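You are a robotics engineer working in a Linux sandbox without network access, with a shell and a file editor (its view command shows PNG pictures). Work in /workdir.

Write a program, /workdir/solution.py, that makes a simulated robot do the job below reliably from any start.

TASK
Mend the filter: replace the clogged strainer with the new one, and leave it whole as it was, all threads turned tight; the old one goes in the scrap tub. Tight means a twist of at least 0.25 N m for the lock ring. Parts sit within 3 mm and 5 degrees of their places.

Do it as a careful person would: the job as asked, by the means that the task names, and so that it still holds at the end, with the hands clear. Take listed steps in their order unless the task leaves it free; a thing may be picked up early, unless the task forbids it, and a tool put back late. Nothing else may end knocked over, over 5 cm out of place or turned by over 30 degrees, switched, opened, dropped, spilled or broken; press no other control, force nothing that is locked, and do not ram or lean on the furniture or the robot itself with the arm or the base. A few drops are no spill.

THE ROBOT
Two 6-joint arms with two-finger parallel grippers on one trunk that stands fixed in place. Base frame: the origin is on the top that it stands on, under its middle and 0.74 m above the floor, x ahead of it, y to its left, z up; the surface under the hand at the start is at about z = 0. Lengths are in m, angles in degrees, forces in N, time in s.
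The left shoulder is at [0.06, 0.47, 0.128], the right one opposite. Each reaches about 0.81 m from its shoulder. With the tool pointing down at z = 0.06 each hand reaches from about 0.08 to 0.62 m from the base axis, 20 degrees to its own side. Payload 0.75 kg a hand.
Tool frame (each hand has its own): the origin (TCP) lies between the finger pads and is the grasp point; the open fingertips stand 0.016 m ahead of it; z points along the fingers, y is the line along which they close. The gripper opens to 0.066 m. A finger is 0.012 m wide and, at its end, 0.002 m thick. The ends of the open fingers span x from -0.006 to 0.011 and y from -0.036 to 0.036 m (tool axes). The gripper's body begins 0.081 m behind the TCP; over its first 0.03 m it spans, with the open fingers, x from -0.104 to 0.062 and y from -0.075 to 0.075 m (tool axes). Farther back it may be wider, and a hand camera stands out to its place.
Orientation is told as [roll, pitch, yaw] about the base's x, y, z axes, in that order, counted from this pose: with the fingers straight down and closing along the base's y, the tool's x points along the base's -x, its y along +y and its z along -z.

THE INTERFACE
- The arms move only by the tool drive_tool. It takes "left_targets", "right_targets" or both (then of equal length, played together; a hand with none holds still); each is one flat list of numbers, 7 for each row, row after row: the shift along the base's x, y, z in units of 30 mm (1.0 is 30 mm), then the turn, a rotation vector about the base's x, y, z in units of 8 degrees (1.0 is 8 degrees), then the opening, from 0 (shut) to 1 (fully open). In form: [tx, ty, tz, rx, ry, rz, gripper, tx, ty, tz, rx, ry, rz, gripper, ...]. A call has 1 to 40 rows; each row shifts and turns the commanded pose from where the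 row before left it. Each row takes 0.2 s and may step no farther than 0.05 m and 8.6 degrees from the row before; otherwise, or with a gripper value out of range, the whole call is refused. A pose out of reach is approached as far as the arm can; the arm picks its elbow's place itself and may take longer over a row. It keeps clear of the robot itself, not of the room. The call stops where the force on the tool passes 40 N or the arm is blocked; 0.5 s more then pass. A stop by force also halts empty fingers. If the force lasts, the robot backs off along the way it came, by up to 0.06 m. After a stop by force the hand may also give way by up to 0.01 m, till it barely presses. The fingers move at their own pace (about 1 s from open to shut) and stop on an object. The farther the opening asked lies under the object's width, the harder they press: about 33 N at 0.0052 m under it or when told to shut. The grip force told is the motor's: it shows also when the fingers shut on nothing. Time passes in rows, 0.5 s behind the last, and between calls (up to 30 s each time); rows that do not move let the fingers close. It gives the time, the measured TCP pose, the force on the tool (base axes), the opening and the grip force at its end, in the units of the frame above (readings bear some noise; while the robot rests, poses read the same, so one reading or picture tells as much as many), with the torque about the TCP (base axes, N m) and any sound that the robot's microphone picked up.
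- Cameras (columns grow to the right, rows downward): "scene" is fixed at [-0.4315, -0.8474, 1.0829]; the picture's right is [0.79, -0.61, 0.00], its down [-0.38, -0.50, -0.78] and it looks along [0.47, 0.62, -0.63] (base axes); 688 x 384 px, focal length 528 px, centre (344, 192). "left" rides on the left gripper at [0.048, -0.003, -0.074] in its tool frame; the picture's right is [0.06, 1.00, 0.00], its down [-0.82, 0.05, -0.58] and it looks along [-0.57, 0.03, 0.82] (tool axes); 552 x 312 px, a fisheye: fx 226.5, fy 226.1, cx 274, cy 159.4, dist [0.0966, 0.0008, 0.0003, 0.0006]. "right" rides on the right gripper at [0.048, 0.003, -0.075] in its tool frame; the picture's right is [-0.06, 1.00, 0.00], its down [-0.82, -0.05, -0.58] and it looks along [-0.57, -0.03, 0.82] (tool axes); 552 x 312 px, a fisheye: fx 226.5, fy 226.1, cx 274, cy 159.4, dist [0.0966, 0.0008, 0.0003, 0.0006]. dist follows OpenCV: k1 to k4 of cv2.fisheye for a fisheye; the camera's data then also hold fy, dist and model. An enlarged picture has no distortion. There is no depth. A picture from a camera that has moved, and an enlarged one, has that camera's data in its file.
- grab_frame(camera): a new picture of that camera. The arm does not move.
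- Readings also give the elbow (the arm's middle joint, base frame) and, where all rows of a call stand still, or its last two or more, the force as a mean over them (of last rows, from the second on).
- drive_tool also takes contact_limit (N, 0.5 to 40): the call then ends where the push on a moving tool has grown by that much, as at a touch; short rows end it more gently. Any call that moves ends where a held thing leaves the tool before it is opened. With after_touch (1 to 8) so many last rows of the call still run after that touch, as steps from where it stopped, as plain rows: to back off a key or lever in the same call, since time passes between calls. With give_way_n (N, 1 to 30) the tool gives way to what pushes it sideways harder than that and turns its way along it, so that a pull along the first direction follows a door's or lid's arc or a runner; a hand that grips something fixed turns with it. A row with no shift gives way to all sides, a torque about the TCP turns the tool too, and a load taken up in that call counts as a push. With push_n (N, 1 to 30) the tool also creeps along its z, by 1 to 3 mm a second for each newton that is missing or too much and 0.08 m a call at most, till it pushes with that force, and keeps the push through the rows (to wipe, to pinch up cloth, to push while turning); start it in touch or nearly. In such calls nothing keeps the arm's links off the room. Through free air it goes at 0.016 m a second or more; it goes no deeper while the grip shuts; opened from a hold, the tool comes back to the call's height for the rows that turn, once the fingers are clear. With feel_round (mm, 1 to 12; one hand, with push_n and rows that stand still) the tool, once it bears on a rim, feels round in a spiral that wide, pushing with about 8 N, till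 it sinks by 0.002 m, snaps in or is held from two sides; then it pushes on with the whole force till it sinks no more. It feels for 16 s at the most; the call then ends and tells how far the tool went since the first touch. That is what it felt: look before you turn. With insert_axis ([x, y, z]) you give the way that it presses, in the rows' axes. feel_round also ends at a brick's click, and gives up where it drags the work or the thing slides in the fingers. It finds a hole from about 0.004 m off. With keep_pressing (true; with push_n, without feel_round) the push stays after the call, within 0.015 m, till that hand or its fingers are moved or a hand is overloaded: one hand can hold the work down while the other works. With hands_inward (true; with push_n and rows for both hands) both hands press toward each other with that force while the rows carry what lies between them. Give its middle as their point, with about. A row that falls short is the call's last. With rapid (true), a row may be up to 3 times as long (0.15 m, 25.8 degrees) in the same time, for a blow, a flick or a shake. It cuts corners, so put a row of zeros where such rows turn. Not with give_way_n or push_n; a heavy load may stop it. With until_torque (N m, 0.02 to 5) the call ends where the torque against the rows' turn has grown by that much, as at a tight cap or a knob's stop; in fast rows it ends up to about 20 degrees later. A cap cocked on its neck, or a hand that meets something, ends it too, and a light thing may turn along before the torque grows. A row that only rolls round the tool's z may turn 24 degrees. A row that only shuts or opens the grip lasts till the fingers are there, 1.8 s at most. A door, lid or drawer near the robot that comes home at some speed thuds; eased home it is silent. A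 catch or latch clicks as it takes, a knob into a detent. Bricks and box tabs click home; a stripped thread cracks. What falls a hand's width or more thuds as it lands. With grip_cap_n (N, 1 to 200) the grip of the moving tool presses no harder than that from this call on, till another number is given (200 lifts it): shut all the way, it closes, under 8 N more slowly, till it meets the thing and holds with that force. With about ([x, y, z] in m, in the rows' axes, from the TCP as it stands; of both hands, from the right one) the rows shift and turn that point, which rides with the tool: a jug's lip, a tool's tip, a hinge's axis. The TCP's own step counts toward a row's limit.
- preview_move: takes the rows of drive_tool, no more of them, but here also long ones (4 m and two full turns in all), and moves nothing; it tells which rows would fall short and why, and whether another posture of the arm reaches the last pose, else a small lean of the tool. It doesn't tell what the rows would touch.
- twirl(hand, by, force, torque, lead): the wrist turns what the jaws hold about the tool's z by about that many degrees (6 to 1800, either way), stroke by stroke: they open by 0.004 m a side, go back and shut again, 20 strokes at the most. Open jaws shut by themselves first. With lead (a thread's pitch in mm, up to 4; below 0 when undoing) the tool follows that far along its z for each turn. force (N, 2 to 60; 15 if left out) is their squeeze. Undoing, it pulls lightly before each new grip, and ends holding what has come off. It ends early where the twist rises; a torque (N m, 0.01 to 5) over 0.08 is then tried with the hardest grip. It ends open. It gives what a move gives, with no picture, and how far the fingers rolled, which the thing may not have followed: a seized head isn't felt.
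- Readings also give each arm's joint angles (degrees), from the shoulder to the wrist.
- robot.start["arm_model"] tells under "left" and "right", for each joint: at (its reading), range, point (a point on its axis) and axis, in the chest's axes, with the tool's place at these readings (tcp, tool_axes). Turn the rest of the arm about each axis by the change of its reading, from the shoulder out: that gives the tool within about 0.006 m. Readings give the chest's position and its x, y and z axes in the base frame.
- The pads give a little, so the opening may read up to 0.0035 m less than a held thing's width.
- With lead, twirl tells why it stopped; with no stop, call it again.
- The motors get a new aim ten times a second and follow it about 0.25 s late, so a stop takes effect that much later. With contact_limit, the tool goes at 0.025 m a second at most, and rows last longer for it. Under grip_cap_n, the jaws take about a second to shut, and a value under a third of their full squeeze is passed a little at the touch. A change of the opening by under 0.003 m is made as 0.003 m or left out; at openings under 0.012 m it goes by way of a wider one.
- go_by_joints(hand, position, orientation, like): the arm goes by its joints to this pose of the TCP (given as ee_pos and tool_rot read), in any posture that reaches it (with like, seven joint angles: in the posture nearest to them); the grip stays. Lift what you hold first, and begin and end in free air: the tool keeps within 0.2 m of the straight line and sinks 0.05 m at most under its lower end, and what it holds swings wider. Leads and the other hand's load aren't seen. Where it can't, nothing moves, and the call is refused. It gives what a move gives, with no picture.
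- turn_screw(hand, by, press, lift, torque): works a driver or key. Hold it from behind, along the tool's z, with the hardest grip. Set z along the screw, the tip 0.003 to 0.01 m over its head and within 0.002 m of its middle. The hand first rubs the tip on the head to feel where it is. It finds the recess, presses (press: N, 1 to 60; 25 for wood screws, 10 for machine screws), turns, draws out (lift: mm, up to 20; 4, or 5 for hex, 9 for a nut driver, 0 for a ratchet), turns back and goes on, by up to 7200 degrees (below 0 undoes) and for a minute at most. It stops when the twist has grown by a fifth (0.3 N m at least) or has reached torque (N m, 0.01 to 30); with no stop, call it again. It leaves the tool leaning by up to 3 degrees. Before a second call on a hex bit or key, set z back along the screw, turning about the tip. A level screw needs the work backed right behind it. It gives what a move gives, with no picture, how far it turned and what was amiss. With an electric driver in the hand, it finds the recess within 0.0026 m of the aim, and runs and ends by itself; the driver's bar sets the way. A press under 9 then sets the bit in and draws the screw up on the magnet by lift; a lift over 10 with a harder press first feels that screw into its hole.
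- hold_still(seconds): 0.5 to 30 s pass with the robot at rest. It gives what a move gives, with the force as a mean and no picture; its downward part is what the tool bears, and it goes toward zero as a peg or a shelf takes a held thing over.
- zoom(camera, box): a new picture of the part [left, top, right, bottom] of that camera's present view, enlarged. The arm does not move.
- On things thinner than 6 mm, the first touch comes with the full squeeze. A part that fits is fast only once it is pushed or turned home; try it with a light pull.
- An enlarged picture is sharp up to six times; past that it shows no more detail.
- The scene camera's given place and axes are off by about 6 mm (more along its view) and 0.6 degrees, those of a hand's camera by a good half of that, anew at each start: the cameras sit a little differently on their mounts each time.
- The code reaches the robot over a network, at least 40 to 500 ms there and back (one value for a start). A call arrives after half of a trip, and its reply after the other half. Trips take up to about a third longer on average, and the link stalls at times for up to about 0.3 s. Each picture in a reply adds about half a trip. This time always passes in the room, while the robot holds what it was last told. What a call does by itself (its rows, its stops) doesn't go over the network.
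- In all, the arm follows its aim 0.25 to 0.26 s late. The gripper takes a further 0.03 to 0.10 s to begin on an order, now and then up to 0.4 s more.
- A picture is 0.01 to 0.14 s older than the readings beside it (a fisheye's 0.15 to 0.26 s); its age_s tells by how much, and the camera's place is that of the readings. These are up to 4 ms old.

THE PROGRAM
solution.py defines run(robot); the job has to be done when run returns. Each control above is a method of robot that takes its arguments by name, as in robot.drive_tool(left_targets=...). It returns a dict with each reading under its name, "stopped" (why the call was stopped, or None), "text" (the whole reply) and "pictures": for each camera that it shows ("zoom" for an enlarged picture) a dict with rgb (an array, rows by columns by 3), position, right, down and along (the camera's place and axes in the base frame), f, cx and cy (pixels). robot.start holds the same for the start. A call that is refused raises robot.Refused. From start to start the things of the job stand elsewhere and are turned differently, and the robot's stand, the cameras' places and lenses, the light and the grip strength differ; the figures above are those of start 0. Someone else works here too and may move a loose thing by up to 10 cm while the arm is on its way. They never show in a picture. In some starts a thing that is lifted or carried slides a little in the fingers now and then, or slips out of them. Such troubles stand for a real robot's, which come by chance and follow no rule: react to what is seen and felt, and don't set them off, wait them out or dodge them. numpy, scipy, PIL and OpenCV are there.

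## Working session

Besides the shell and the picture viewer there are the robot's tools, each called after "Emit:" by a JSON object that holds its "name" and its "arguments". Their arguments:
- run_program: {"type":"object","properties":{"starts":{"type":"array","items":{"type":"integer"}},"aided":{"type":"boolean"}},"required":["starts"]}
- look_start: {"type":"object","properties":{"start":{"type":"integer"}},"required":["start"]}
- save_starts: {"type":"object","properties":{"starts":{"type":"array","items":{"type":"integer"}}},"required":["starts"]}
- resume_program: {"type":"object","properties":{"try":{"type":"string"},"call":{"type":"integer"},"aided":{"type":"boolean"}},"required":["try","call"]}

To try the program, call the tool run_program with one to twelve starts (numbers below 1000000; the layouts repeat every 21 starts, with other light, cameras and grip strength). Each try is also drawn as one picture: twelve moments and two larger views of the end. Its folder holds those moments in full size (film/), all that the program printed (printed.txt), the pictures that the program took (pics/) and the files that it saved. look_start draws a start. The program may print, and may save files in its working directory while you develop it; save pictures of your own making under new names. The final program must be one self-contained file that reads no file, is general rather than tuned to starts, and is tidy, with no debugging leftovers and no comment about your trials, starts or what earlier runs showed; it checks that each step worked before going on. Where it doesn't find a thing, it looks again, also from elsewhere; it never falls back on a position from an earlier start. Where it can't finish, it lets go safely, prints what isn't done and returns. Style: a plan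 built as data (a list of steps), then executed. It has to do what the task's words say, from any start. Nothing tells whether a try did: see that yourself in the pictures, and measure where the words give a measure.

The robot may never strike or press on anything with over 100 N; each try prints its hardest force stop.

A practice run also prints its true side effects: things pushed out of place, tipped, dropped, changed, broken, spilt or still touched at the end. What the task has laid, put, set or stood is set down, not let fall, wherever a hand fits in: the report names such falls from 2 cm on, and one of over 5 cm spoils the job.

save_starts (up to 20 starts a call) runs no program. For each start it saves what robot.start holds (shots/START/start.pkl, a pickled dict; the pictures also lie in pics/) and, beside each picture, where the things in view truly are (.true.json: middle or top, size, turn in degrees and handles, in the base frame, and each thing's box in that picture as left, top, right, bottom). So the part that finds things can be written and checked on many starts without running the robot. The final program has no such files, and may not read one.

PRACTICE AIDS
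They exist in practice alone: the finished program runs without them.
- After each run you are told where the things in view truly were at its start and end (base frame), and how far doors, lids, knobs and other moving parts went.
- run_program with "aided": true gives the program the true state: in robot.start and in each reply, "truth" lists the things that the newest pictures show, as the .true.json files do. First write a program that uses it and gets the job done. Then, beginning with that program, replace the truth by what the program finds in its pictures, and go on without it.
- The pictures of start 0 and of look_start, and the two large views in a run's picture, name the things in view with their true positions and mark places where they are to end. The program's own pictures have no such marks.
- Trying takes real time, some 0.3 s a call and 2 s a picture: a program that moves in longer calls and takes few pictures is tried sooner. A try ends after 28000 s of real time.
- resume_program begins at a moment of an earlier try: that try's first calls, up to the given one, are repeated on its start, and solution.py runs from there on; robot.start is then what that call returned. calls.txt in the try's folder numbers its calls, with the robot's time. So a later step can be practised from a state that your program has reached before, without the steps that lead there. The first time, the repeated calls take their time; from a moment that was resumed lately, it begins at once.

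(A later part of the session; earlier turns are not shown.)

View /workdir/w/a.png

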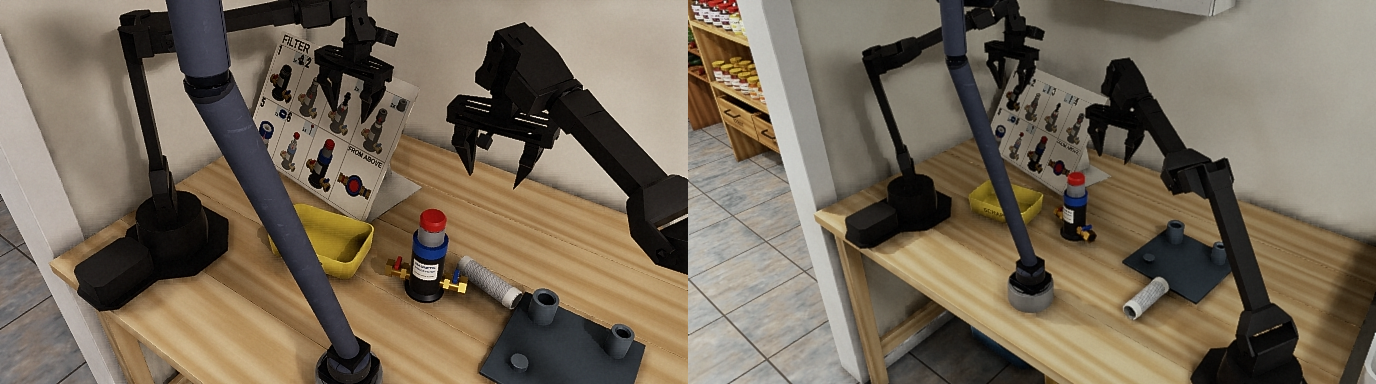

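```bash
cd /workdir && wc -l src/*.py && cat src/6job.py
```

```text
  141 src/1geo.py
  132 src/2shapes.py
   25 src/2zparts.py
  286 src/3sight.py
  292 src/4arm.py
  191 src/5cell.py
  487 src/6job.py
 1554 total


# ------------------------------------------------------------------------------------- the job

PAD = np.array([2.7, 0, 8]) * MM
STANDOFF, HOVER, PLAY = 55 * MM, 12 * MM, 18 * MM
SPINS = [frame(turn=UP * angle * DEG) for angle in range(0, 360, 15)]
IN_HAND, SLID = doubt(2, 0.4, 2, 1, 3), doubt(3, 0.3, 5, 0.7, 6)
SETTLED, SHIFTED = doubt(1.5, 1.5, 3, 1.5, 1.5), doubt(6, 6, 4, 3, 3, 3)
LID_HEIGHT = 116.2 * MM
RING_TIGHT, RING_FREE, RING_HANGING = 101.8 * MM, 110.8 * MM, -14.1 * MM
RISE_PER_RADIAN = 3 * MM / (2 * np.pi)
TWIST = 0.45
TRIES = 5

# How a part is held: its width there, the height at which the pads lie, the squeeze in N, and
# how far over its seat it is let go.
Grip = namedtuple("Grip", "width height force release")
# Where a part goes: the holder, the part's possible poses in the holder's frame, how far it
# must rise to come free, and by how much its middle may be off.
Seat = namedtuple("Seat", "holder poses depth slack")


def flat(span, height=0.0):
    return [frame(UP * height, UP * angle * DEG) for angle in range(0, span, 6)]


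def on_side(span, height, dip=0.0):
    return [pose @ frame(turn=(0, 90 * DEG + dip, 0)) for pose in flat(span, height)]


def furnish(cell):
    """Tell the cell what things there are, how they fit together and how to search for them."""
    standing, loose = doubt(25, 25), doubt(0.8, 0.8, 1, 0.7, 0.7)
    cell.add("trunk", [TRUNK])
    cell.add("canister", [CANISTER], search=Search(
        [(KNOB, LID_HEIGHT, ["red"]), (CANISTER, 0, ["black", "hole"])], [np.eye(4)], standing))
    cell.add("valves", [VALVES], "canister")
    cell.add("board", [PLATE], search=Search(
        [(PLATE, 0, ["slate", "black", "bore", "hole"])], flat(90), doubt(25, 25, 0, 0, 0, 6), 4))
    cell.add("wide socket", [WIDE_SOCKET], "board", (60, 60, 0))
    cell.add("narrow socket", [NARROW_SOCKET], "board", (60, -60, 0))
    cell.add("stub", [STUB], "board", (-55, 55, 0))
    cell.add("tub", [TUB_FLOOR, *TUB_WALLS], search=Search(
        [(TUB_MOUTH, 0, ["yellow"])], flat(180), doubt(25, 25, 0, 0, 0, 6)))
    strainer_rests = [frame(UP * 6 * MM)] + on_side(180, 19 * MM)
    cell.add("new strainer", [NEW_STRAINER], search=Search(
        [(NEW_STRAINER, 0, ["white", "mesh", "grey"])], strainer_rests, doubt(25, 25, 4)))
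    cell.add("old strainer", [OLD_STRAINER], "canister", (0, 0, 12), loose, Search(
        [(OLD_STRAINER, 0, ["dirt"])], strainer_rests, doubt(25, 25, 4)))
    cell.add("sheath", [SHEATH], "canister", (0, 0, 40), loose, Search(
        [(SHEATH, 0, ["black", "hole"])], on_side(360, 11 * MM, -4 * DEG), standing))
    cell.add("lid", [LID], "canister", (0, 0, 116.2), doubt(0.2, 0.2, 0.2), Search(
        [(KNOB, 0, ["red"])], on_side(360, 28 * MM), standing))
    cell.add("ring", [RING], "lid", (0, 0, -14.4), doubt(0.2, 0.2, 0.5))
    cell.add("magnet", [KNOB, ROD], "lid", spread=doubt(0, 0, 0.3))
    cell.unseen = {cell.things["trunk"], cell.things["valves"]}


def grasp_pose(height, lean):
    """The tool in a part's frame, its pads at this height of the part's axis."""
    return tool_pose(UP * height, 0.0, lean * DEG) @ frame(-PAD)


def backed(tool, way=STANDOFF):
    return tool @ frame(-UP * way)


def end_for_end(part):
    return frame(UP * part.box[:, 2].max(), (0, np.pi, 0))


GRIPS = {
    "lid": Grip(42.4 * MM, 49 * MM, 25, -1.5 * MM),
    "sheath": Grip(24 * MM, 107 * MM, 20, 0.5 * MM),
    "old strainer": Grip(36.7 * MM, 115 * MM, 20, 2 * MM),
    "new strainer": Grip(36.7 * MM, 115 * MM, 20, 2 * MM),
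}
LEANS = {25: 0.0, 35: 0.3, 15: 0.3, 5: 1.0, 75: 1.0, 85: 1.2, 65: 1.5, 50: 2.0}  # with their costs
TUB_POSES = [frame(UP * 23 * MM, UP * angle) @ frame(turn=(0, 90 * DEG, 0)) @ frame(-UP * 66 * MM)
             for angle in (0, np.pi)]
BOARD_POSES = [frame((x * MM, y * MM, 9 * MM)) for x, y in product((-65, -10), (-65, -10))]
SEATS = {
    ("lid", "canister"): Seat("canister", [frame(UP * LID_HEIGHT)], 100 * MM, 3 * MM),
    ("sheath", "canister"): Seat("canister", [frame(UP * 40 * MM)], 92 * MM, 3 * MM),
    ("old strainer", "canister"): Seat("canister", [frame(UP * 12 * MM)], 104 * MM, 3 * MM),
    ("new strainer", "canister"): Seat("canister", [frame(UP * 12 * MM)], 104 * MM, 3 * MM),
    ("lid", "narrow socket"): Seat("narrow socket", [frame(UP * 75.2 * MM)], 45 * MM, 10 * MM),
    ("sheath", "wide socket"): Seat("wide socket", [frame(UP * 9 * MM)], 45 * MM, 10 * MM),
    ("old strainer", "tub"): Seat("tub", TUB_POSES, 110 * MM, 50 * MM),
    ("new strainer", "board"): Seat("board", BOARD_POSES, 20 * MM, 15 * MM),
}


class Job:
    """The actions that the plan is made of; each one looks before it acts and checks afterwards."""

    def __init__(self, robot):
        self.cell = Cell(robot)
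        furnish(self.cell)
        self.belief, self.things = self.cell.belief, self.cell.things
        self.left, self.right = self.cell.arms.values()
        self.canister, self.lid, self.ring = (self.things[name] for name in ("canister", "lid", "ring"))
        self.seats = {self.things[name]: SEATS[name, "canister"] for name in ("lid", "sheath", "old strainer")}
        self.ways_out, self.dropped = {}, set()

    # Knowing where things are

    def calibrate(self, side):
        """Learn from the picture of its own fingers how a hand's camera sits."""
        arm = self.cell.arms[side]
        for place in LOOKOUTS[side]:
            self.cell.travel(arm, lookout(*place))
            if self.cell.match(arm, self.cell.picture(arm), arm.fingers, PLAIN, 8) > PLAIN:
                return
        raise Trouble(f"the {side} camera does not show its own fingers")

    def survey(self, side, *names):
        """Find the things that stand free, where they were or else anywhere."""
        arm = self.cell.arms[side]
        for thing in map(self.things.get, names):
            if thing.parent is None:
                self.cell.travel(arm, lookout(*LOOKOUTS[side][0]))
                if thing in self.cell.missing or not self.cell.look(arm, thing, good=SURE):
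                    self.cell.find(arm, thing)
        self.withdraw(side)

    def expect(self, arm, thing):
        """Look at a thing close by, and at what it stands on."""
        heads = dict.fromkeys([thing.lineage()[-1], thing])
        if not self.cell.look(arm, *heads, around=[thing]):
            for head in heads:
                self.belief.loosen(head.name, SHIFTED)
            if not self.cell.look(arm, *heads, good=(LIKELY + SURE) / 2, around=[thing]):
                raise Trouble(f"the {thing.name} is not where it was")

    def seat_in(self, part, seat, pose):
        spread = SETTLED if upright(pose) else LYING / 2
        part.put(pose, spread, self.things[seat.holder], part.box[:, 2].mean())
        self.seats[part] = seat
        if part is self.lid and seat.holder == "canister":
            self.ring.put(frame(UP * (RING_FREE - LID_HEIGHT)), doubt(0.5, 0.5, 2), part)

    def sits(self, part, seat):
        off = length(self.belief.value(part.name)[:3])
        return self.seats.get(part) is seat and off < seat.slack

    def retrace(self, part):
        """Look for a part that has left the fingers: in its seats first, then everywhere."""
        self.cell.missing.discard(part)
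        for (name, holder), seat in SEATS.items():
            if name == part.name and holder != "board":
                arm = self.right if "socket" in holder else self.left
                self.seat_in(part, seat, seat.poses[0])
                self.cell.travel(arm, lookout(*LOOKOUTS[arm.side][0]))
                if self.cell.look(arm, part, good=SURE):
                    return
        self.seats[part] = None
        self.cell.find(self.left if part.name == "old strainer" else self.right, part)

    # Choosing how to hold

    def station(self, arm, grasp, poses, depth, opening, part, holder=None):
        """The cost and the pose of the handiest way round to have a held part at one of the poses."""
        options = []
        for pose, spin in product(poses, SPINS):
            tool = pose @ spin @ grasp
            stops = [backed(tool), tool, moved(tool, UP * depth)]
            options.append((arm.awkwardness(*stops), pose @ spin, stops))
        hand, load = hand_cloud(opening), carry(inverse(part.pose()), self.cell.outlines(part))
        own = self.cell.family(part)
        fitting = self.cell.family(holder) if holder is self.canister else holder.lineage() if holder else []
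        around_hand, around_load = self.cell.obstacles(arm, own), self.cell.obstacles(arm, own + fitting)
        best = np.inf, None
        for cost, pose, (off, on, up) in sorted(options, key=lambda option: option[0]):
            if cost >= best[0]:
                break
            hands = np.vstack([carry(tool, hand) for tool in (off, backed(on, STANDOFF / 2), on, up)])
            gaps = clearances(hands, around_hand)
            if holder:
                loads = np.vstack([carry(pose, load) + UP * rise for rise in (0, depth / 2, depth)])
                gaps = np.r_[gaps, clearances(loads, around_load)[1:]]
            cost += (((ROOM - gaps) / (10 * MM)) ** 2).sum() if gaps.min() > 0.5 * MM else np.inf
            best = min(best, (cost, pose), key=lambda option: option[0])
        return best

    def seat_station(self, arm, grasp, part, seat):
        holder = self.things[seat.holder]
        poses = [moved(holder.pose() @ pose, UP * 2 * MM) for pose in seat.poses]
        return self.station(arm, grasp, poses, seat.depth + HOVER, GRIPS[part.name].width + PLAY, part, holder)

    def depth_of(self, part):
        """How far a part must rise from where it is to be free."""
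        seat = self.seats.get(part)
        return seat.depth + HOVER if seat else 50 * MM

    def choose_grasp(self, arm, part, seat):
        """The tool in the part's frame that suits best both where the part is and where it goes.

        A strainer may be taken by either end; the second pose is that in the part's frame once
        the held end counts as its top.
        """
        grip, best = GRIPS[part.name], (np.inf, None, None)
        ends = [np.eye(4)] + [end_for_end(part)] * ("strainer" in part.name and not upright(part.pose()))
        for lean, cost in LEANS.items():
            grasp = grasp_pose(grip.height, lean)
            if cost < best[0]:
                cost += self.seat_station(arm, grasp, part, seat)[0]
            for end in ends if cost < best[0] else ():
                more, pose = self.station(arm, grasp, [part.pose() @ end], self.depth_of(part),
                                          grip.width + PLAY, part)
                if cost + more < best[0]:
                    best = cost + more, inverse(part.pose()) @ pose @ grasp, grasp
        if best[1] is None:
            raise Trouble(f"no way to hold the {part.name}")
        return best[1:]

    # Taking hold

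    def reach(self, arm, thing, grasp, opening):
        """Bring the open fingers round a thing, to a pose in its frame."""
        def tool_at(way):
            return backed(thing.pose() @ grasp, way)

        self.cell.travel(arm, tool_at(STANDOFF))
        arm.set_fingers(opening)
        for _ in range(3):
            self.expect(arm, thing)
            if length(gap(arm.pose(), tool_at(STANDOFF))[:3]) < 5 * MM:
                break
            self.cell.travel(arm, tool_at(STANDOFF), speed=0.015)
        self.ways_out[arm] = arm.pose()
        for way in (25 * MM, 0.0):
            arm.go(tool_at(way), speed=0.015)
            self.expect(arm, thing)
            arm.settle(tool_at(way), PAD)
        state(arm, "reached", tool_at(0))

    def grips(self, arm, width):
        return -4 * MM < arm.opening - width < 2.5 * MM

    def clasp(self, arm, width, force):
        if arm.set_fingers(0.0, grip_cap_n=force):
            arm.set_fingers(0.0)
        if not self.grips(arm, width):
            raise Trouble(f"the {arm.side} fingers did not close on a width of {width / MM:.0f} mm")

    def leave(self, arm):
        """Go back out the way the hand came in."""
        if arm in self.ways_out:
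            arm.go(self.ways_out[arm], speed=0.015, free=not self.cell.family(arm))
            del self.ways_out[arm]

    def let_go(self, arm, opening):
        arm.set_fingers(opening)
        self.ways_out[arm] = backed(arm.pose())
        self.leave(arm)

    def take(self, arm, part, seat):
        """Pick a part up and lift it clear."""
        grip, depth, origin = GRIPS[part.name], self.depth_of(part), part.parent
        in_part, in_turned_part = self.choose_grasp(arm, part, seat)
        self.reach(arm, part, in_part, grip.width + PLAY)
        self.clasp(arm, grip.width, grip.force)
        held = inverse(arm.pose()) @ part.pose() @ in_part @ inverse(in_turned_part)
        pinch, axis = carry(held, UP * grip.height), held[:3, 2]
        held = moved(held, pinch * (0, -1, 0), swing(axis, unit(axis * (1, 0, 1))), about=pinch)
        part.put(held, IN_HAND, arm, grip.height)
        start, self.seats[part] = arm.pose(), None
        self.ways_out[arm] = moved(start, UP * depth)
        arm.go(moved(start, UP * 35 * MM), speed=0.008, free=False)
        if part is self.lid:
            self.ring.put(frame(UP * RING_HANGING), doubt(0.3, 0.3, 0.5), part)
            if origin is self.canister and self.came_along(arm):
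                arm.go(start, speed=0.005, free=False)
                self.seat_in(part, SEATS["lid", "canister"], frame(UP * LID_HEIGHT))
                self.let_go(arm, grip.width + PLAY)
                raise Trouble("the lock ring is still on its thread")
        self.leave(arm)

    def came_along(self, arm):
        """Whether the canister hangs from the ring of the lifted lid."""
        view, family = self.cell.picture(arm, self.cell.outlines(self.canister)), self.cell.family(self.canister)
        self.belief.loosen("canister", SHIFTED / 3)
        rise = self.ring.point()[2] - RING_FREE
        self.canister.nudge(rise)
        hanging = self.cell.match(arm, view, family, np.inf)
        self.canister.nudge(-rise)
        return hanging > max(LIKELY, self.cell.match(arm, view, family, np.inf))

    # Setting down

    def watch(self, arm, part, holder, slide):
        """Measure a held part and what it goes into; whether the part shows."""
        if not self.grips(arm, GRIPS[part.name].width):
            raise Trouble(f"the {part.name} has left the fingers")
        view, head = self.cell.picture(arm, self.cell.outlines(part, holder)), holder.lineage()[-1]
        self.belief.loosen(part.name, slide)
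        self.belief.loosen(head.name, NUDGE)
        return [self.cell.match(arm, view, self.cell.family(thing), LIKELY, 6) > LIKELY for thing in (part, head)]

    def set_down(self, arm, part, seat):
        holder = self.things[seat.holder]
        pose = self.seat_station(arm, inverse(part.pose()) @ arm.pose(), part, seat)[1]
        if pose is None:
            raise Trouble(f"no way to bring the {part.name} to the {holder.name}")
        seated = inverse(holder.pose()) @ moved(pose, -UP * RELEASE)
        tip = UP * carry(inverse(part.pose()), self.cell.outlines(part))[:, 2].min()

        def tool_at(rise):
            return moved(holder.pose() @ seated, UP * rise) @ inverse(part.pose()) @ arm.pose()

        def miss(rise):
            return part.point(tip[2]) - carry(holder.pose() @ seated, tip) - UP * rise

        def correct(rise, tries):
            arm.settle(tool_at(rise), carry(inverse(arm.pose()) @ part.pose(), tip), 1 * MM, tries)

        self.cell.travel(arm, tool_at(seat.depth + HOVER + 5 * MM))
        for slide in (SLID, SLID / 3, SLID / 3, SLID / 3, SLID / 3):
            if not all(self.watch(arm, part, holder, slide)):
                raise Trouble(f"the {part.name} is not seen over the {holder.name}")
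            rise = seat.depth + 6 * MM
            state(arm, f"hover {(miss(rise) / MM).round(1)}"); relative(part, holder)
            if length(miss(rise) * (1, 1, 0.5)) < 1.8 * MM:
                break
            if length(miss(rise)) > 5 * MM:
                arm.go(tool_at(rise), speed=0.01)
            correct(rise, 3)
        self.ways_out[arm] = moved(arm.pose(), UP * 6 * MM)
        for rise in (seat.depth - 7 * MM, 45 * MM, 20 * MM, 8 * MM, RELEASE):
            if rise < seat.depth - 6 * MM:
                arm.go(tool_at(rise), speed=0.01, free=False)
                self.watch(arm, part, holder, SLID / 4)
                state(arm, f"rise {rise / MM:.0f} {(miss(rise) / MM).round(1)}")
                correct(rise, 1)
                if miss(rise)[2] > 4 * MM:
                    raise Trouble(f"the {part.name} does not go down into the {holder.name}")
        self.seat_in(part, seat, seated)
        self.let_go(arm, GRIPS[part.name].width + PLAY)

    def move(self, side, name, holder):
        """Bring a part to its seat in the holder and see that it sits there."""
        arm, part, seat = self.cell.arms[side], self.things[name], SEATS[name, holder]
        if self.sits(part, seat):
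            return
        if part.parent is not arm:
            self.take(arm, part, seat)
        self.set_down(arm, part, seat)
        self.expect(arm, part)
        if not self.sits(part, seat):
            raise Trouble(f"the {name} does not sit right in the {holder}")

    def withdraw(self, side):
        self.cell.travel(self.cell.arms[side], lookout(*RESTS[side]))

    # The lock ring

    def ring_height(self):
        return (inverse(self.canister.pose()) @ self.ring.pose())[2, 3]

    def over_ring(self, facing):
        return tool_pose(self.canister.point(self.ring_height() + 22 * MM), facing)

    def set_hands(self):
        """One hand holds the canister, the other straddles the ring; returns its span of facings."""
        grasp = grasp_pose(83 * MM, 85) @ frame(UP * 2 * MM)
        pose = self.station(self.right, grasp, [self.canister.pose()], 0.0, FULL_OPENING, self.canister)[1]
        if pose is None:
            raise Trouble("no room to hold the canister")
        self.reach(self.right, self.canister, inverse(self.canister.pose()) @ pose @ grasp, FULL_OPENING)
        self.clasp(self.right, 57.6 * MM, 200)
        low = heading(-self.right.pose()[:3, 2]) + 48 * DEG
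        high = min(low + 140 * DEG, self.left.bearing(self.canister.point()) + 155 * DEG)
        self.reach(self.left, self.canister, inverse(self.canister.pose()) @ self.over_ring(low), FULL_OPENING)
        return low, high

    def clear_hands(self):
        self.let_go(self.left, FULL_OPENING)
        self.let_go(self.right, FULL_OPENING)

    def stroke(self, start, end, speed, **options):
        """Grip the ring facing one way, turn it to face another and let go; returns any stop."""
        arm = self.left
        arm.go(self.over_ring(start))
        self.expect(arm, self.canister)
        arm.settle(self.over_ring(start), within=1 * MM, tries=2)
        self.clasp(arm, 58.7 * MM, 200)
        state(arm, f"gripped, ring {self.ring_height() / MM:.1f}", self.over_ring(start))
        gripped = arm.pose()
        goal = moved(gripped, UP * RISE_PER_RADIAN * (end - start)) @ frame(turn=-UP * (end - start))
        stop = arm.drive(arm.route([goal], speed), free=False, **options)
        turned = gap(gripped, arm.pose())[5]
        state(arm, f"turned {turned / DEG:.0f}", goal)
        self.ring.nudge(min(RISE_PER_RADIAN * turned, RING_FREE - self.ring_height()))
        self.belief.loosen("ring", doubt(0, 0, 1))
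        arm.set_fingers(FULL_OPENING)
        return stop

    def undo_ring(self):
        if self.lid.parent is not self.canister:
            return
        low, high = self.set_hands()
        owed = (RING_FREE + 1.8 * MM - self.ring_height()) / RISE_PER_RADIAN
        for _ in range(int(6 * 2 * np.pi / (high - low))):
            self.left.check(self.stroke(low, high, 0.03))
            owed -= high - low
            if owed < 0 and self.ring_height() > RING_FREE - 1 * MM:
                self.clear_hands()
                return
        raise Trouble("the lock ring does not come undone")

    def tighten_ring(self):
        low, high = self.set_hands()
        for _ in range(int(6 * 2 * np.pi / (high - low))):
            near = self.ring_height() < RING_TIGHT + 2.5 * MM
            if self.stroke(high, low, 0.006 if near else 0.02, until_torque=TWIST):
                self.clear_hands()
                return
        raise Trouble("the lock ring does not get tight")

    # When something went wrong

    def free(self, arm):
        """Bring a hand out of the work; it keeps a part that it still holds."""
        arm.call("hold_still", seconds=1)
        for part in self.cell.family(arm)[:1]:
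            if not self.grips(arm, GRIPS[part.name].width):
                self.dropped.add(part)
                self.cell.missing.add(part)
                part.put(part.pose(), LYING)
        if not self.cell.family(arm):
            arm.set_fingers(max(arm.opening + PLAY, 45 * MM))
        self.leave(arm)
        self.withdraw(arm.side)

    def recover(self):
        self.free(self.left)
        self.free(self.right)
        self.survey("left", "canister", "tub")
        self.survey("right", "board", *["new strainer"] * (self.things["new strainer"] not in self.dropped))
        for part in list(self.dropped):
            self.retrace(part)
            self.dropped.discard(part)
            self.withdraw("left")


Step = namedtuple("Step", "title actions")

PLAN = [
    Step("find the things", [
        (Job.calibrate, "right"), (Job.survey, "right", "board", "new strainer"),
        (Job.calibrate, "left"), (Job.survey, "left", "canister", "tub")]),
    Step("undo the ring and take off the lid with the magnet", [
        (Job.undo_ring,), (Job.withdraw, "left"), (Job.move, "right", "lid", "narrow socket")]),
    Step("take out the sheath", [(Job.move, "right", "sheath", "wide socket")]),
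    Step("lay the clogged strainer in the tub", [
        (Job.move, "left", "old strainer", "tub"), (Job.withdraw, "left")]),
    Step("put the new strainer in", [(Job.move, "right", "new strainer", "canister")]),
    Step("put the sheath back", [(Job.move, "right", "sheath", "canister")]),
    Step("put the lid back with the magnet", [(Job.move, "right", "lid", "canister")]),
    Step("tighten the ring", [(Job.tighten_ring,)]),
    Step("clear the hands", [(Job.withdraw, "left"), (Job.withdraw, "right")]),
]


def attempt(job, step):
    """Whether the step worked, at once or after clearing the hands and looking again."""
    for tried in range(TRIES):
        try:
            if tried:
                job.recover()
            for action, *arguments in step.actions:
                action(job, *arguments)
            return True
        except (Trouble, job.cell.robot.Refused) as trouble:
            print(f"Trying to {step.title}: {trouble}")
    return False


def run(robot):
    job = Job(robot)
    for index, step in enumerate(PLAN):
        if not attempt(job, step):
            print("Not done:", "; ".join(step.title for step in PLAN[index:]))
            return
    print("The filter is mended.")
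```

```bash
cd /workdir && cat src/4arm.py src/5cell.py
```

```text
# ---------------------------------------------------------------------------------------- arms

JOINTS = [0, 1, 3, 4, 5, 6]
FULL_OPENING = 0.066
STRAIGHT_WRIST = 12 * DEG
# A joint rests off its aim by its sag per N m of load, and trails it by its play and its drag per N m.
SERVO_SAG = np.array([0, 0.15, 0.14, 0.3, 0.45, 0]) * DEG
SERVO_PLAY = np.array([0.25, 0.23, 0.33, 0, 0, 0.19]) * DEG
SERVO_DRAG = np.array([0, 0.044, 0.01, 0, 0, 0]) * DEG


def eased(steps):
    """Shares of a way, slow at both ends and no more than 1 / steps apart on average."""
    shares = np.linspace(0, 1, int(1.25 * steps) + 2)[1:]
    return shares - 0.4 * np.sin(2 * np.pi * shares) / (2 * np.pi)


class Finger:
    """A finger as the hand's camera sees it."""

    def __init__(self, arm, side):
        self.arm, self.side, self.solids = arm, side, FINGERS[side]

    def pose(self, mean=None):
        return self.arm.pose(mean) @ frame((0, self.side * self.arm.opening / 2, 0))

    def unknowns(self):
        return self.arm.unknowns()


class Arm:
    """An arm's kinematics, the errors of its readings, and moves that allow for soft joints."""

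    def __init__(self, robot, belief, side, team):
        self.robot, self.belief, self.side, self.team = robot, belief, side, team
        model, chest = robot.start["arm_model"][side], np.array(robot.start["chest position"])
        self.home = np.array(model["at"])[JOINTS] * DEG
        self.limits = np.array(model["range"])[JOINTS] * DEG
        self.pivots = np.array(model["point"])[JOINTS] + chest
        self.axes = unit(np.array(model["axis"])[JOINTS])
        self.rest = frame(model["tcp"] + chest,
                          Rotation.from_matrix(np.array(model["tool_axes"]).T).as_rotvec())
        self.shoulder = self.pivots[1]
        tool, axes, pivots = self.chain(np.zeros(6))
        self.upper_arm, self.forearm = pivots[2] - pivots[1], length(pivots[4] - pivots[2])
        self.wrist, self.sense = length(tool[:3, 3] - pivots[4]), np.sign(axes[0, 2])
        belief.reset(side + " joints", np.array([1.2, 1.2, 1.5, 2.5, 2.5, 2.5]) * DEG)
        belief.reset(side + " give", np.array([0, 0.1, 0.15, 0, 0.5, 0]) * DEG)
        belief.reset(side + " slack", doubt(0.5, 0.5, 0.5, 0.3, 0.3, 0.3))
        belief.reset(side + " mount", doubt(2.3, 2.3, 4.2, 0.3, 0.3, 0.3))
        self.fingers = [Finger(self, 1), Finger(self, -1)]
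        self.told, self.known = None, {}
        self.read(robot.start)
        self.lens = View(robot.start["pictures"][side])
        self.mount = inverse(self.told) @ self.lens.told
        self.grip = 1.0
        self.resync()

    # Kinematics

    def chain(self, angles):
        """The tool's pose and the joints' axes and pivots at these angles."""
        link, axes, pivots = np.eye(4), np.zeros((6, 3)), np.zeros((6, 3))
        for i, angle in enumerate(angles - self.home):
            axes[i], pivots[i] = link[:3, :3] @ self.axes[i], carry(link, self.pivots[i])
            joint = frame(turn=self.axes[i] * angle)
            joint[:3, 3] = self.pivots[i] - joint[:3, :3] @ self.pivots[i]
            link = link @ joint
        return link @ self.rest, axes, pivots

    def solve(self, pose, angles):
        """The joint angles for a pose, nearest to the given ones, and whether they reach it."""
        for _ in range(30):
            tool, axes, pivots = self.chain(angles)
            error = gap(tool, pose)
            if np.abs(error).max() < 2e-5:
                break
            jacobian = np.vstack([np.cross(axes, tool[:3, 3] - pivots).T, axes.T])
            step = np.linalg.solve(jacobian.T @ jacobian + 1e-5 * np.eye(6), jacobian.T @ error)
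            angles = np.clip(angles + step * min(1, 0.4 / np.abs(step).max()), *self.limits.T)
        return angles, np.abs(error).max() < 5e-4

    def posture(self, pose):
        """The joint angles for a pose with the elbow up and the forearm rolled least, or None."""
        wrist = carry(pose, -UP * self.wrist) - self.shoulder
        upper, fore, span = length(self.upper_arm), self.forearm, length(wrist)
        if not 0.12 < span < upper + fore - 0.006:
            return None
        slope = np.arctan2(length(wrist[:2]), wrist[2])
        first = slope - np.arccos((span ** 2 + upper ** 2 - fore ** 2) / (2 * span * upper))
        second = slope + np.arccos((span ** 2 + fore ** 2 - upper ** 2) / (2 * span * fore))
        first -= np.arctan2(self.upper_arm[0], self.upper_arm[2])
        left = inverse(frame(turn=UP * heading(wrist)) @ frame(turn=(0, second, 0))) @ pose
        roll = wrapped(2 * heading(left[:3, 2])) / 2
        left = frame(turn=-UP * roll) @ left
        angles = np.array([heading(wrist), first, second - first, roll,
                           np.arctan2(left[0, 2], left[2, 2]), np.arctan2(left[1, 0], left[1, 1])])
        angles[[0, 3, 5]] *= self.sense
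        free = (angles > self.limits[:, 0] + 8 * DEG) & (angles < self.limits[:, 1] - 8 * DEG)
        return angles if free.all() else None

    def awkwardness(self, *poses):
        """A cost for a way through poses that twists the wrist or nears a stretched or singular posture."""
        postures = [self.posture(pose) for pose in poses]
        if any(angles is None for angles in postures):
            return np.inf
        _, _, elbow, roll, pitch, spin = np.transpose(postures) / DEG
        if np.ptp(np.sign(pitch)) or np.abs(pitch).min() < 8:
            return np.inf
        outreach = np.array([length((carry(pose, -UP * self.wrist) - self.shoulder)[:2]) for pose in poses])
        strains = [(55 - elbow) / 12, (20 - np.abs(pitch)) / 10, (0.16 - outreach) / 0.03]
        return ((roll / 40) ** 2 + (spin / 90) ** 2 + (np.clip(strains, 0, None) ** 2).sum(0)).max()

    def load(self, angles):
        """The torque of the arm's own weight on each joint."""
        tool, axes, pivots = self.chain(angles)
        masses = [(2, 0.8, pivots[1] + pivots[2]), (3, 0.8, pivots[2] + pivots[4]),
                  (6, 1.1, pivots[4] + tool[:3, 3])]
        return sum((np.arange(6) < joints) * (np.cross(ends / 2 - pivots, -9.81 * mass * UP) * axes).sum(1)
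                   for joints, mass, ends in masses)

    def stretch(self, start, end):
        """The length of a move between two postures, turns counted as ways."""
        shift = length(self.chain(end)[0][:3, 3] - self.chain(start)[0][:3, 3])
        return max(shift, np.abs(end - start).max() / (220 * DEG))

    def bearing(self, point):
        return heading(point - self.shoulder)

    # Where the hand truly is

    def read(self, reply):
        before = self.told
        turn = Rotation.from_euler("xyz", reply[self.side + "_tool_rot"], degrees=True)
        self.told = frame(reply[self.side + "_ee_pos"], turn.as_rotvec()) @ TOOL_DOWN
        self.angles = self.solve(self.told, np.array(reply[self.side + "_joint angles"])[JOINTS] * DEG)[0]
        self.weight, self.known = self.load(self.angles), {}
        self.opening = reply[self.side + "_opening"]
        self.force = np.array(reply.get(self.side + "_mean force", reply[self.side + "_force"]))
        self.torque = np.array(reply[self.side + "_ft_torque"])
        if before is not None:
            way = length(gap(before, self.told) * [1, 1, 1, 0.15, 0.15, 0.15])
            self.belief.fade(self.side + " slack", np.exp(-way / 0.1))

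    def misreading(self, weight, mean=None):
        value = self.belief.value
        return value(self.side + " joints", mean) + value(self.side + " give", mean) * weight

    def pose(self, mean=None):
        error = self.misreading(self.weight, mean)
        key = error.tobytes()
            self.known[key] = self.chain(self.angles + error)[0]
        return self.known[key] @ self.belief.offset(self.side + " slack", mean)

    def lineage(self):
        return [self]

    def unknowns(self):
        return [self.side + name for name in (" joints", " give", " slack")]

    def camera(self, mean=None):
        return self.pose(mean) @ self.mount @ self.belief.offset(self.side + " mount", mean)

    def camera_unknowns(self):
        return self.unknowns() + [self.side + " mount"]

    def readings_for(self, pose, angles):
        """The joint readings at which the hand truly has this pose, and whether it can."""
        error = self.misreading(self.load(angles))
        true, reached = self.solve(pose @ inverse(self.belief.offset(self.side + " slack")), angles + error)
        return true - self.misreading(self.load(true - error)), reached

    # Moves

    def resync(self):
        """Take the motors' aim to be where it just holds the arm."""
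        self.strain, self.drift = np.zeros(6), np.zeros(6)
        self.aim = self.chain(self.angles - SERVO_SAG * self.weight)[0]

    def call(self, control, **arguments):
        """Use a control of the robot; returns why it stopped early or fell short, if it did."""
        self.reply = getattr(self.robot, control)(**arguments)
        for arm in self.team.values():
            arm.read(self.reply)
        stop = self.reply["stopped"] or ("out of reach" in self.reply["text"] and "out of reach")
        if stop:
            self.resync()
        return stop

    def check(self, stop):
        if stop:
            raise Trouble(f"the {self.side} arm was stopped: {stop}")

    def motors_for(self, angles, before):
        """The motors' aim that pulls each joint through its friction, from before to these readings."""
        load = self.load(angles)
        play = SERVO_PLAY + SERVO_DRAG * np.abs(load)
        self.strain = np.clip(self.strain + 12 * (angles - before), -play, play)
        return angles + self.strain - SERVO_SAG * load - self.drift

    def learn(self, before, wanted):
        """After a free move, put the miss down to the friction as far as it can be, and the rest to drift."""
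        play = SERVO_PLAY + SERVO_DRAG * np.abs(self.weight)
        strain = wanted + self.strain - self.angles
        slid = (self.angles - before) * np.sign(self.strain) > 0.1 * DEG
        self.strain = np.where(slid, self.strain, np.clip(strain, -play, play))
        self.drift = self.drift + 0.55 * (self.strain - strain)

    def drive(self, waypoints, free=True, rest=1, **options):
        """Lead the joints through readings; returns the stop, if any."""
        aims, steps, start = [self.aim], [], self.angles
        for angles, before in zip(waypoints, [start, *waypoints]):
            aims.append(self.chain(self.motors_for(angles, before))[0])
            step = gap(*aims[-2:])
            parts = int(max(length(step[:3]) / 0.048, length(step[3:]) / (8.4 * DEG))) + 1
            steps += [step / parts] * parts
        steps += [np.zeros(6)] * rest
        for first in range(0, len(steps), 40):
            rows = {self.side + "_targets": [float(value) for step in steps[first:first + 40]
                                             for value in (*step[:3] / 0.03, *step[3:] / (8 * DEG), self.grip)]}
            if len(steps) > 8 and "fall short" in self.robot.preview_move(**rows)["text"]:
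                return "out of reach"
            for step in steps[first:first + 40]:
                self.aim = moved(self.aim, step[:3], step[3:])
            stop = self.call("drive_tool", **rows, **options)
            if stop:
                return stop
        if waypoints and free:
            self.learn(start, waypoints[-1])
        return None

    def leap(self, angles):
        """Go to these readings by the joints alone."""
        motors = self.motors_for(angles, self.angles)
        aim = self.chain(motors)[0]
        turn = Rotation.from_matrix((aim @ TOOL_DOWN)[:3, :3]).as_euler("xyz", degrees=True)
        self.check(self.call("go_by_joints", hand=self.side, position=aim[:3, 3].tolist(),
                             orientation=turn.tolist(), like=np.insert(motors / DEG, 2, 0).tolist()))
        self.aim = aim

    def follow(self, path):
        """Follow joint readings; rows cannot lead the wrist through straight, so it leaps there."""
        pitches = np.array([angles[4] for angles in [self.angles, *path]])
        if pitches[0] * pitches[-1] < 0:
            bent = np.flatnonzero(np.abs(pitches) > STRAIGHT_WRIST)
            before = bent[pitches[bent] * pitches[0] > 0].max(initial=0)
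            after = bent[pitches[bent] * pitches[0] < 0].min(initial=len(path))
            self.check(self.drive(path[:before], rest=0))
            self.leap(path[after - 1])
            path = path[after:]
        self.check(self.drive(path))

    def line(self, start, end, angles, speed):
        """Joint readings along a straight line, eased at both ends; the wrist rolls the way it can."""
        shift, tip = end[:3, 3] - start[:3, 3], swing(start[:3, 2], end[:3, 2])
        roll = heading((inverse(moved(start, turn=tip)) @ end)[:3, 0])
        for roll in (roll, roll - np.sign(roll) * 2 * np.pi):
            waypoints = [angles]
            for share in eased(max(length(shift), np.hypot(length(tip), roll) / (220 * DEG)) / speed):
                pose = moved(start, share * shift, share * tip) @ frame(turn=UP * share * roll)
                readings, reached = self.readings_for(pose, waypoints[-1])
                if not reached:
                    break
                waypoints.append(readings)
            else:
                return waypoints[1:]
        raise Trouble(f"the {self.side} arm cannot reach there")

    def route(self, poses, speed=0.03):
        waypoints = [self.angles]
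        for start, end in zip([self.pose(), *poses], poses):
            waypoints += self.line(start, end, waypoints[-1], speed)
        return waypoints[1:]

    def go(self, *poses, speed=0.03, **options):
        self.check(self.drive(self.route(poses, speed), **options))

    def settle(self, pose, tip=(0, 0, 0), tries=3):
        """Nudge the joints till a point that rides on the hand is where the pose has it."""
        for _ in range(tries):
            miss = length(carry(pose, tip) - carry(self.pose(), tip))
            if miss < 1.2 * MM and length(gap(self.pose(), pose)[3:]) < 0.9 * DEG:
                return
            wanted = self.readings_for(pose, self.angles)[0] - self.angles
            wanted[np.abs(wanted) < 0.08 * DEG] = 0
            self.check(self.drive([self.angles + wanted / 2, self.angles + wanted]))

    def set_fingers(self, opening, **options):
        self.grip = min(1.0, opening / FULL_OPENING)
        return self.drive([], **options)


# ------------------------------------------------------------------------------- the workplace

BETWEEN_FINGERS = [150, 20, 400, 160]
LOOKOUTS = {
    "left": [(0.20, 0.21, -65, -15), (0.15, 0.28, -70, -15), (0.22, 0.09, -65, 0),
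             (0.10, 0.17, -85, -15), (0.32, 0.20, -45, 0), (0.20, 0.30, 0, -15)],
    "right": [(0.25, -0.25, 55, -15), (0.14, -0.27, 70, -15), (0.27, -0.14, 55, 0),
              (0.10, -0.17, 85, -15), (0.37, -0.28, 35, 0), (0.32, -0.40, 15, -15)],
}
RESTS = {"left": (0.20, 0.37, -45, -15), "right": (0.27, -0.37, 40, -15)}
FIELD = 110 * MM
RAISE = np.array([0, 1, 0, 0, 0, 0]) * DEG
ROOM = 25 * MM
NUDGE = doubt(0.7, 0.7, 0.7, 0.4, 0.4, 0.4)
LYING = doubt(5, 25, 25, 8, 3)

# How to search for a thing: (solid, its height, its paints) for each sign of it, the poses it
# may rest in, their spread when upright, and in how many turns it looks alike.
Search = namedtuple("Search", "signs rests spread turns", defaults=[1])


def lookout(x, y, facing, lean):
    return tool_pose((x, y, 0.3), facing * DEG, lean * DEG)


class Cell:
    """Both arms and all that is known of the things around them."""

    def __init__(self, robot):
        self.robot, self.belief = robot, Belief()
        self.arms = {}
        self.arms.update({side: Arm(robot, self.belief, side, self.arms) for side in ("left", "right")})
        self.things, self.searches, self.missing, self.unseen = {}, {}, set(), set()

    def add(self, name, solids, parent=None, place=(0, 0, 0), spread=doubt(0), search=None):
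        thing = self.things[name] = Thing(self.belief, name, solids)
        thing.put(frame(np.array(place) * MM), spread, self.things.get(parent))
        if search:
            self.searches[thing] = search
            if not parent:
                self.missing.add(thing)
        return thing

    def other(self, arm):
        return next(other for other in self.arms.values() if other is not arm)

    def present(self):
        return [thing for thing in self.things.values() if not self.missing & set(thing.lineage())]

    def family(self, head):
        """The thing or hand's riders, after the thing itself."""
        riders = [thing for thing in self.present() if head in thing.lineage()[1:]]
        return [head] * isinstance(head, Thing) + riders

    # Looking

    def picture(self, arm, points=None):
        """An enlarged picture of the hand's camera, round the points or between the fingers."""
        box = BETWEEN_FINGERS
        if points is not None:
            seen = carry(inverse(arm.camera()), points)
            middle = unit(unit(seen).mean(0)) * np.median(length(seen))
            field = [middle + FIELD / 2 * level(angle) for angle in np.arange(4) * 90 * DEG]
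            pixels = arm.lens.pixels(np.vstack([seen, field]))
            low = np.clip(pixels.min(0) - 8, 0, arm.lens.size - 40)
            box = [int(x) for x in (*low, *np.clip(pixels.max(0) + 8, low + 40, arm.lens.size))]
        return View(self.robot.zoom(camera=arm.side, box=box)["pictures"]["zoom"])

    def outlines(self, *heads):
        return np.vstack([carry(thing.pose(), thing.cloud) for head in heads
                          for thing in self.family(head) if thing not in self.unseen])

    def match(self, arm, view, things, good, tries=3):
        """How well the view shows the things; above `good`, what is known of them is updated."""
        things = [thing for thing in things if thing not in self.unseen]
        others = self.present() + arm.fingers + self.other(arm).fingers
        others = [thing for thing in others if thing not in things and thing not in self.unseen]
        return fit(self.belief, view, arm, things, others, good, tries)

    def look(self, arm, *heads, good=LIKELY, around=()):
        """Whether one new picture shows each of these things about where it is thought to be."""
        view, seen = self.picture(arm, self.outlines(*around or heads)), []
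        for head in heads:
            self.belief.loosen(head.name, NUDGE)
            seen.append(self.match(arm, view, self.family(head), good) > good)
        return all(seen)

    def spot(self, arm, thing):
        """Search the hand's present view for a thing."""
        view = View(self.robot.grab_frame(camera=arm.side)["pictures"][arm.side])
        camera, search = arm.camera(), self.searches[thing]
        near = [(solid, inverse(camera) @ own.pose())
                for own in arm.fingers + self.family(arm) for solid in own.solids]
        self.missing.discard(thing)
        for solid, height, paints in search.signs:
            rests = [rest @ frame(UP * height) for rest in search.rests]
            for pose in guesses(view, camera, painted_share(view, near, paints), solid, rests)[:4]:
                before = self.belief.mean.copy(), self.belief.cov.copy()
                if self.confirm(arm, thing, pose @ frame(-UP * height)):
                    return True
                self.belief.mean, self.belief.cov = before
        self.missing.add(thing)
        return False

    def confirm(self, arm, thing, pose):
        """Whether a close picture shows the thing near this pose; its riders tell how it is turned."""
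        search, riders = self.searches[thing], self.family(thing)[1:]
        thing.put(pose, search.spread if upright(pose) else LYING, pivot=thing.box[:, 2].mean())
        points = self.outlines(thing)
        view = self.picture(arm, np.vstack([points + 12 * MM, points - 12 * MM]))
        if search.turns > 1:
            if self.match(arm, view, [thing], SURE) < SURE:
                return False
            merits = []
            for _ in range(search.turns):
                merits.append(self.match(arm, view, riders, np.inf, 0))
                thing.nudge(spin=2 * np.pi / search.turns)
            thing.nudge(spin=2 * np.pi / search.turns * np.argmax(merits))
            if max(merits) < sorted(merits)[-2] + 0.08:
                return False
        return self.match(arm, view, [thing] + riders, SURE) > SURE

    def find(self, arm, thing):
        """Search from where the hand is, then from one lookout after another."""
        if self.spot(arm, thing):
            return
        for searcher in (arm, self.other(arm)):
            for place in LOOKOUTS[searcher.side]:
                self.travel(searcher, lookout(*place))
                if self.spot(searcher, thing):
                    return
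            self.travel(searcher, lookout(*RESTS[searcher.side]))
        raise Trouble(f"the {thing.name} is nowhere to be seen")

    # Keeping clear

    def obstacles(self, arm, spared=()):
        """The solids of each thing in a hand's way, with the base frame in that thing's frame."""
        other = self.other(arm)
        things = [thing for thing in self.present() + other.fingers
                  if thing not in spared and thing not in self.family(arm)]
        return [(thing.solids, inverse(thing.pose())) for thing in things] + [(HAND, inverse(other.pose()))]

    def load_cloud(self, arm):
        held = self.family(arm)
        return carry(inverse(arm.pose()), self.outlines(held[0])) if held else np.zeros((0, 3))

    def travel(self, arm, pose, speed=0.03):
        """Go to a pose joint by joint, raising the arm on the way as far as things require."""
        goal = arm.posture(pose)
        if goal is None:
            raise Trouble(f"the {arm.side} arm cannot reach there")
        start = arm.angles + arm.misreading(arm.weight)
        cloud = np.vstack([hand_cloud(arm.opening), self.load_cloud(arm)])
        obstacles, plans = self.obstacles(arm), []
        for rises in sorted(product((0, 7, 14, 26), repeat=2), key=sum):
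            corners = [start, start - RAISE * rises[0], goal - RAISE * rises[1], goal]
            path = [first + share * (last - first) for first, last in zip(corners, corners[1:])
                    for share in eased(arm.stretch(first, last) / speed) if (first != last).any()]
            gaps = np.array([clearances(carry(arm.chain(angles)[0], cloud), obstacles)
                             for angles in [start] + path])
            wanted = np.minimum(gaps[[0, -1]].min(0), ROOM)
            squeeze = (wanted - gaps.min(0)).max()
            cost = ((ROOM - gaps).clip(0) ** 2).sum() * 1e4 + (squeeze > 3 * MM) * 1e4 * squeeze
            plans.append((cost + 0.1 * sum(rises), (gaps.min(0) < np.minimum(wanted - 3 * MM, 0)).any(), path))
            if min(plans, key=lambda plan: plan[0])[0] < 0.1 * sum(rises) + 0.7:
                break
        _, blocked, path = min(plans, key=lambda plan: plan[0])
        if blocked:
            raise Trouble(f"the {arm.side} hand has no free way")
        path = [angles - arm.misreading(arm.load(angles)) for angles in path]
        arm.follow(path)


def hand_cloud(opening):
    fingers = [solid.cloud + (0, side * opening / 2, 0) for side in FINGERS for solid in FINGERS[side]]
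    return np.vstack([solid.cloud for solid in HAND] + fingers)


def clearances(points, obstacles):
    """The least distance from the points to the table and to each obstacle, up to ROOM."""
    gaps = [min(ROOM, points[:, 2].min())]
    for solids, base in obstacles:
        own, least = carry(base, points), ROOM
        for solid in solids:
            near = own[((own > solid.box.min(0) - ROOM) & (own < solid.box.max(0) + ROOM)).all(1)]
            least = solid.distance(near).min(initial=least)
        gaps.append(least)
    return np.array(gaps)
```

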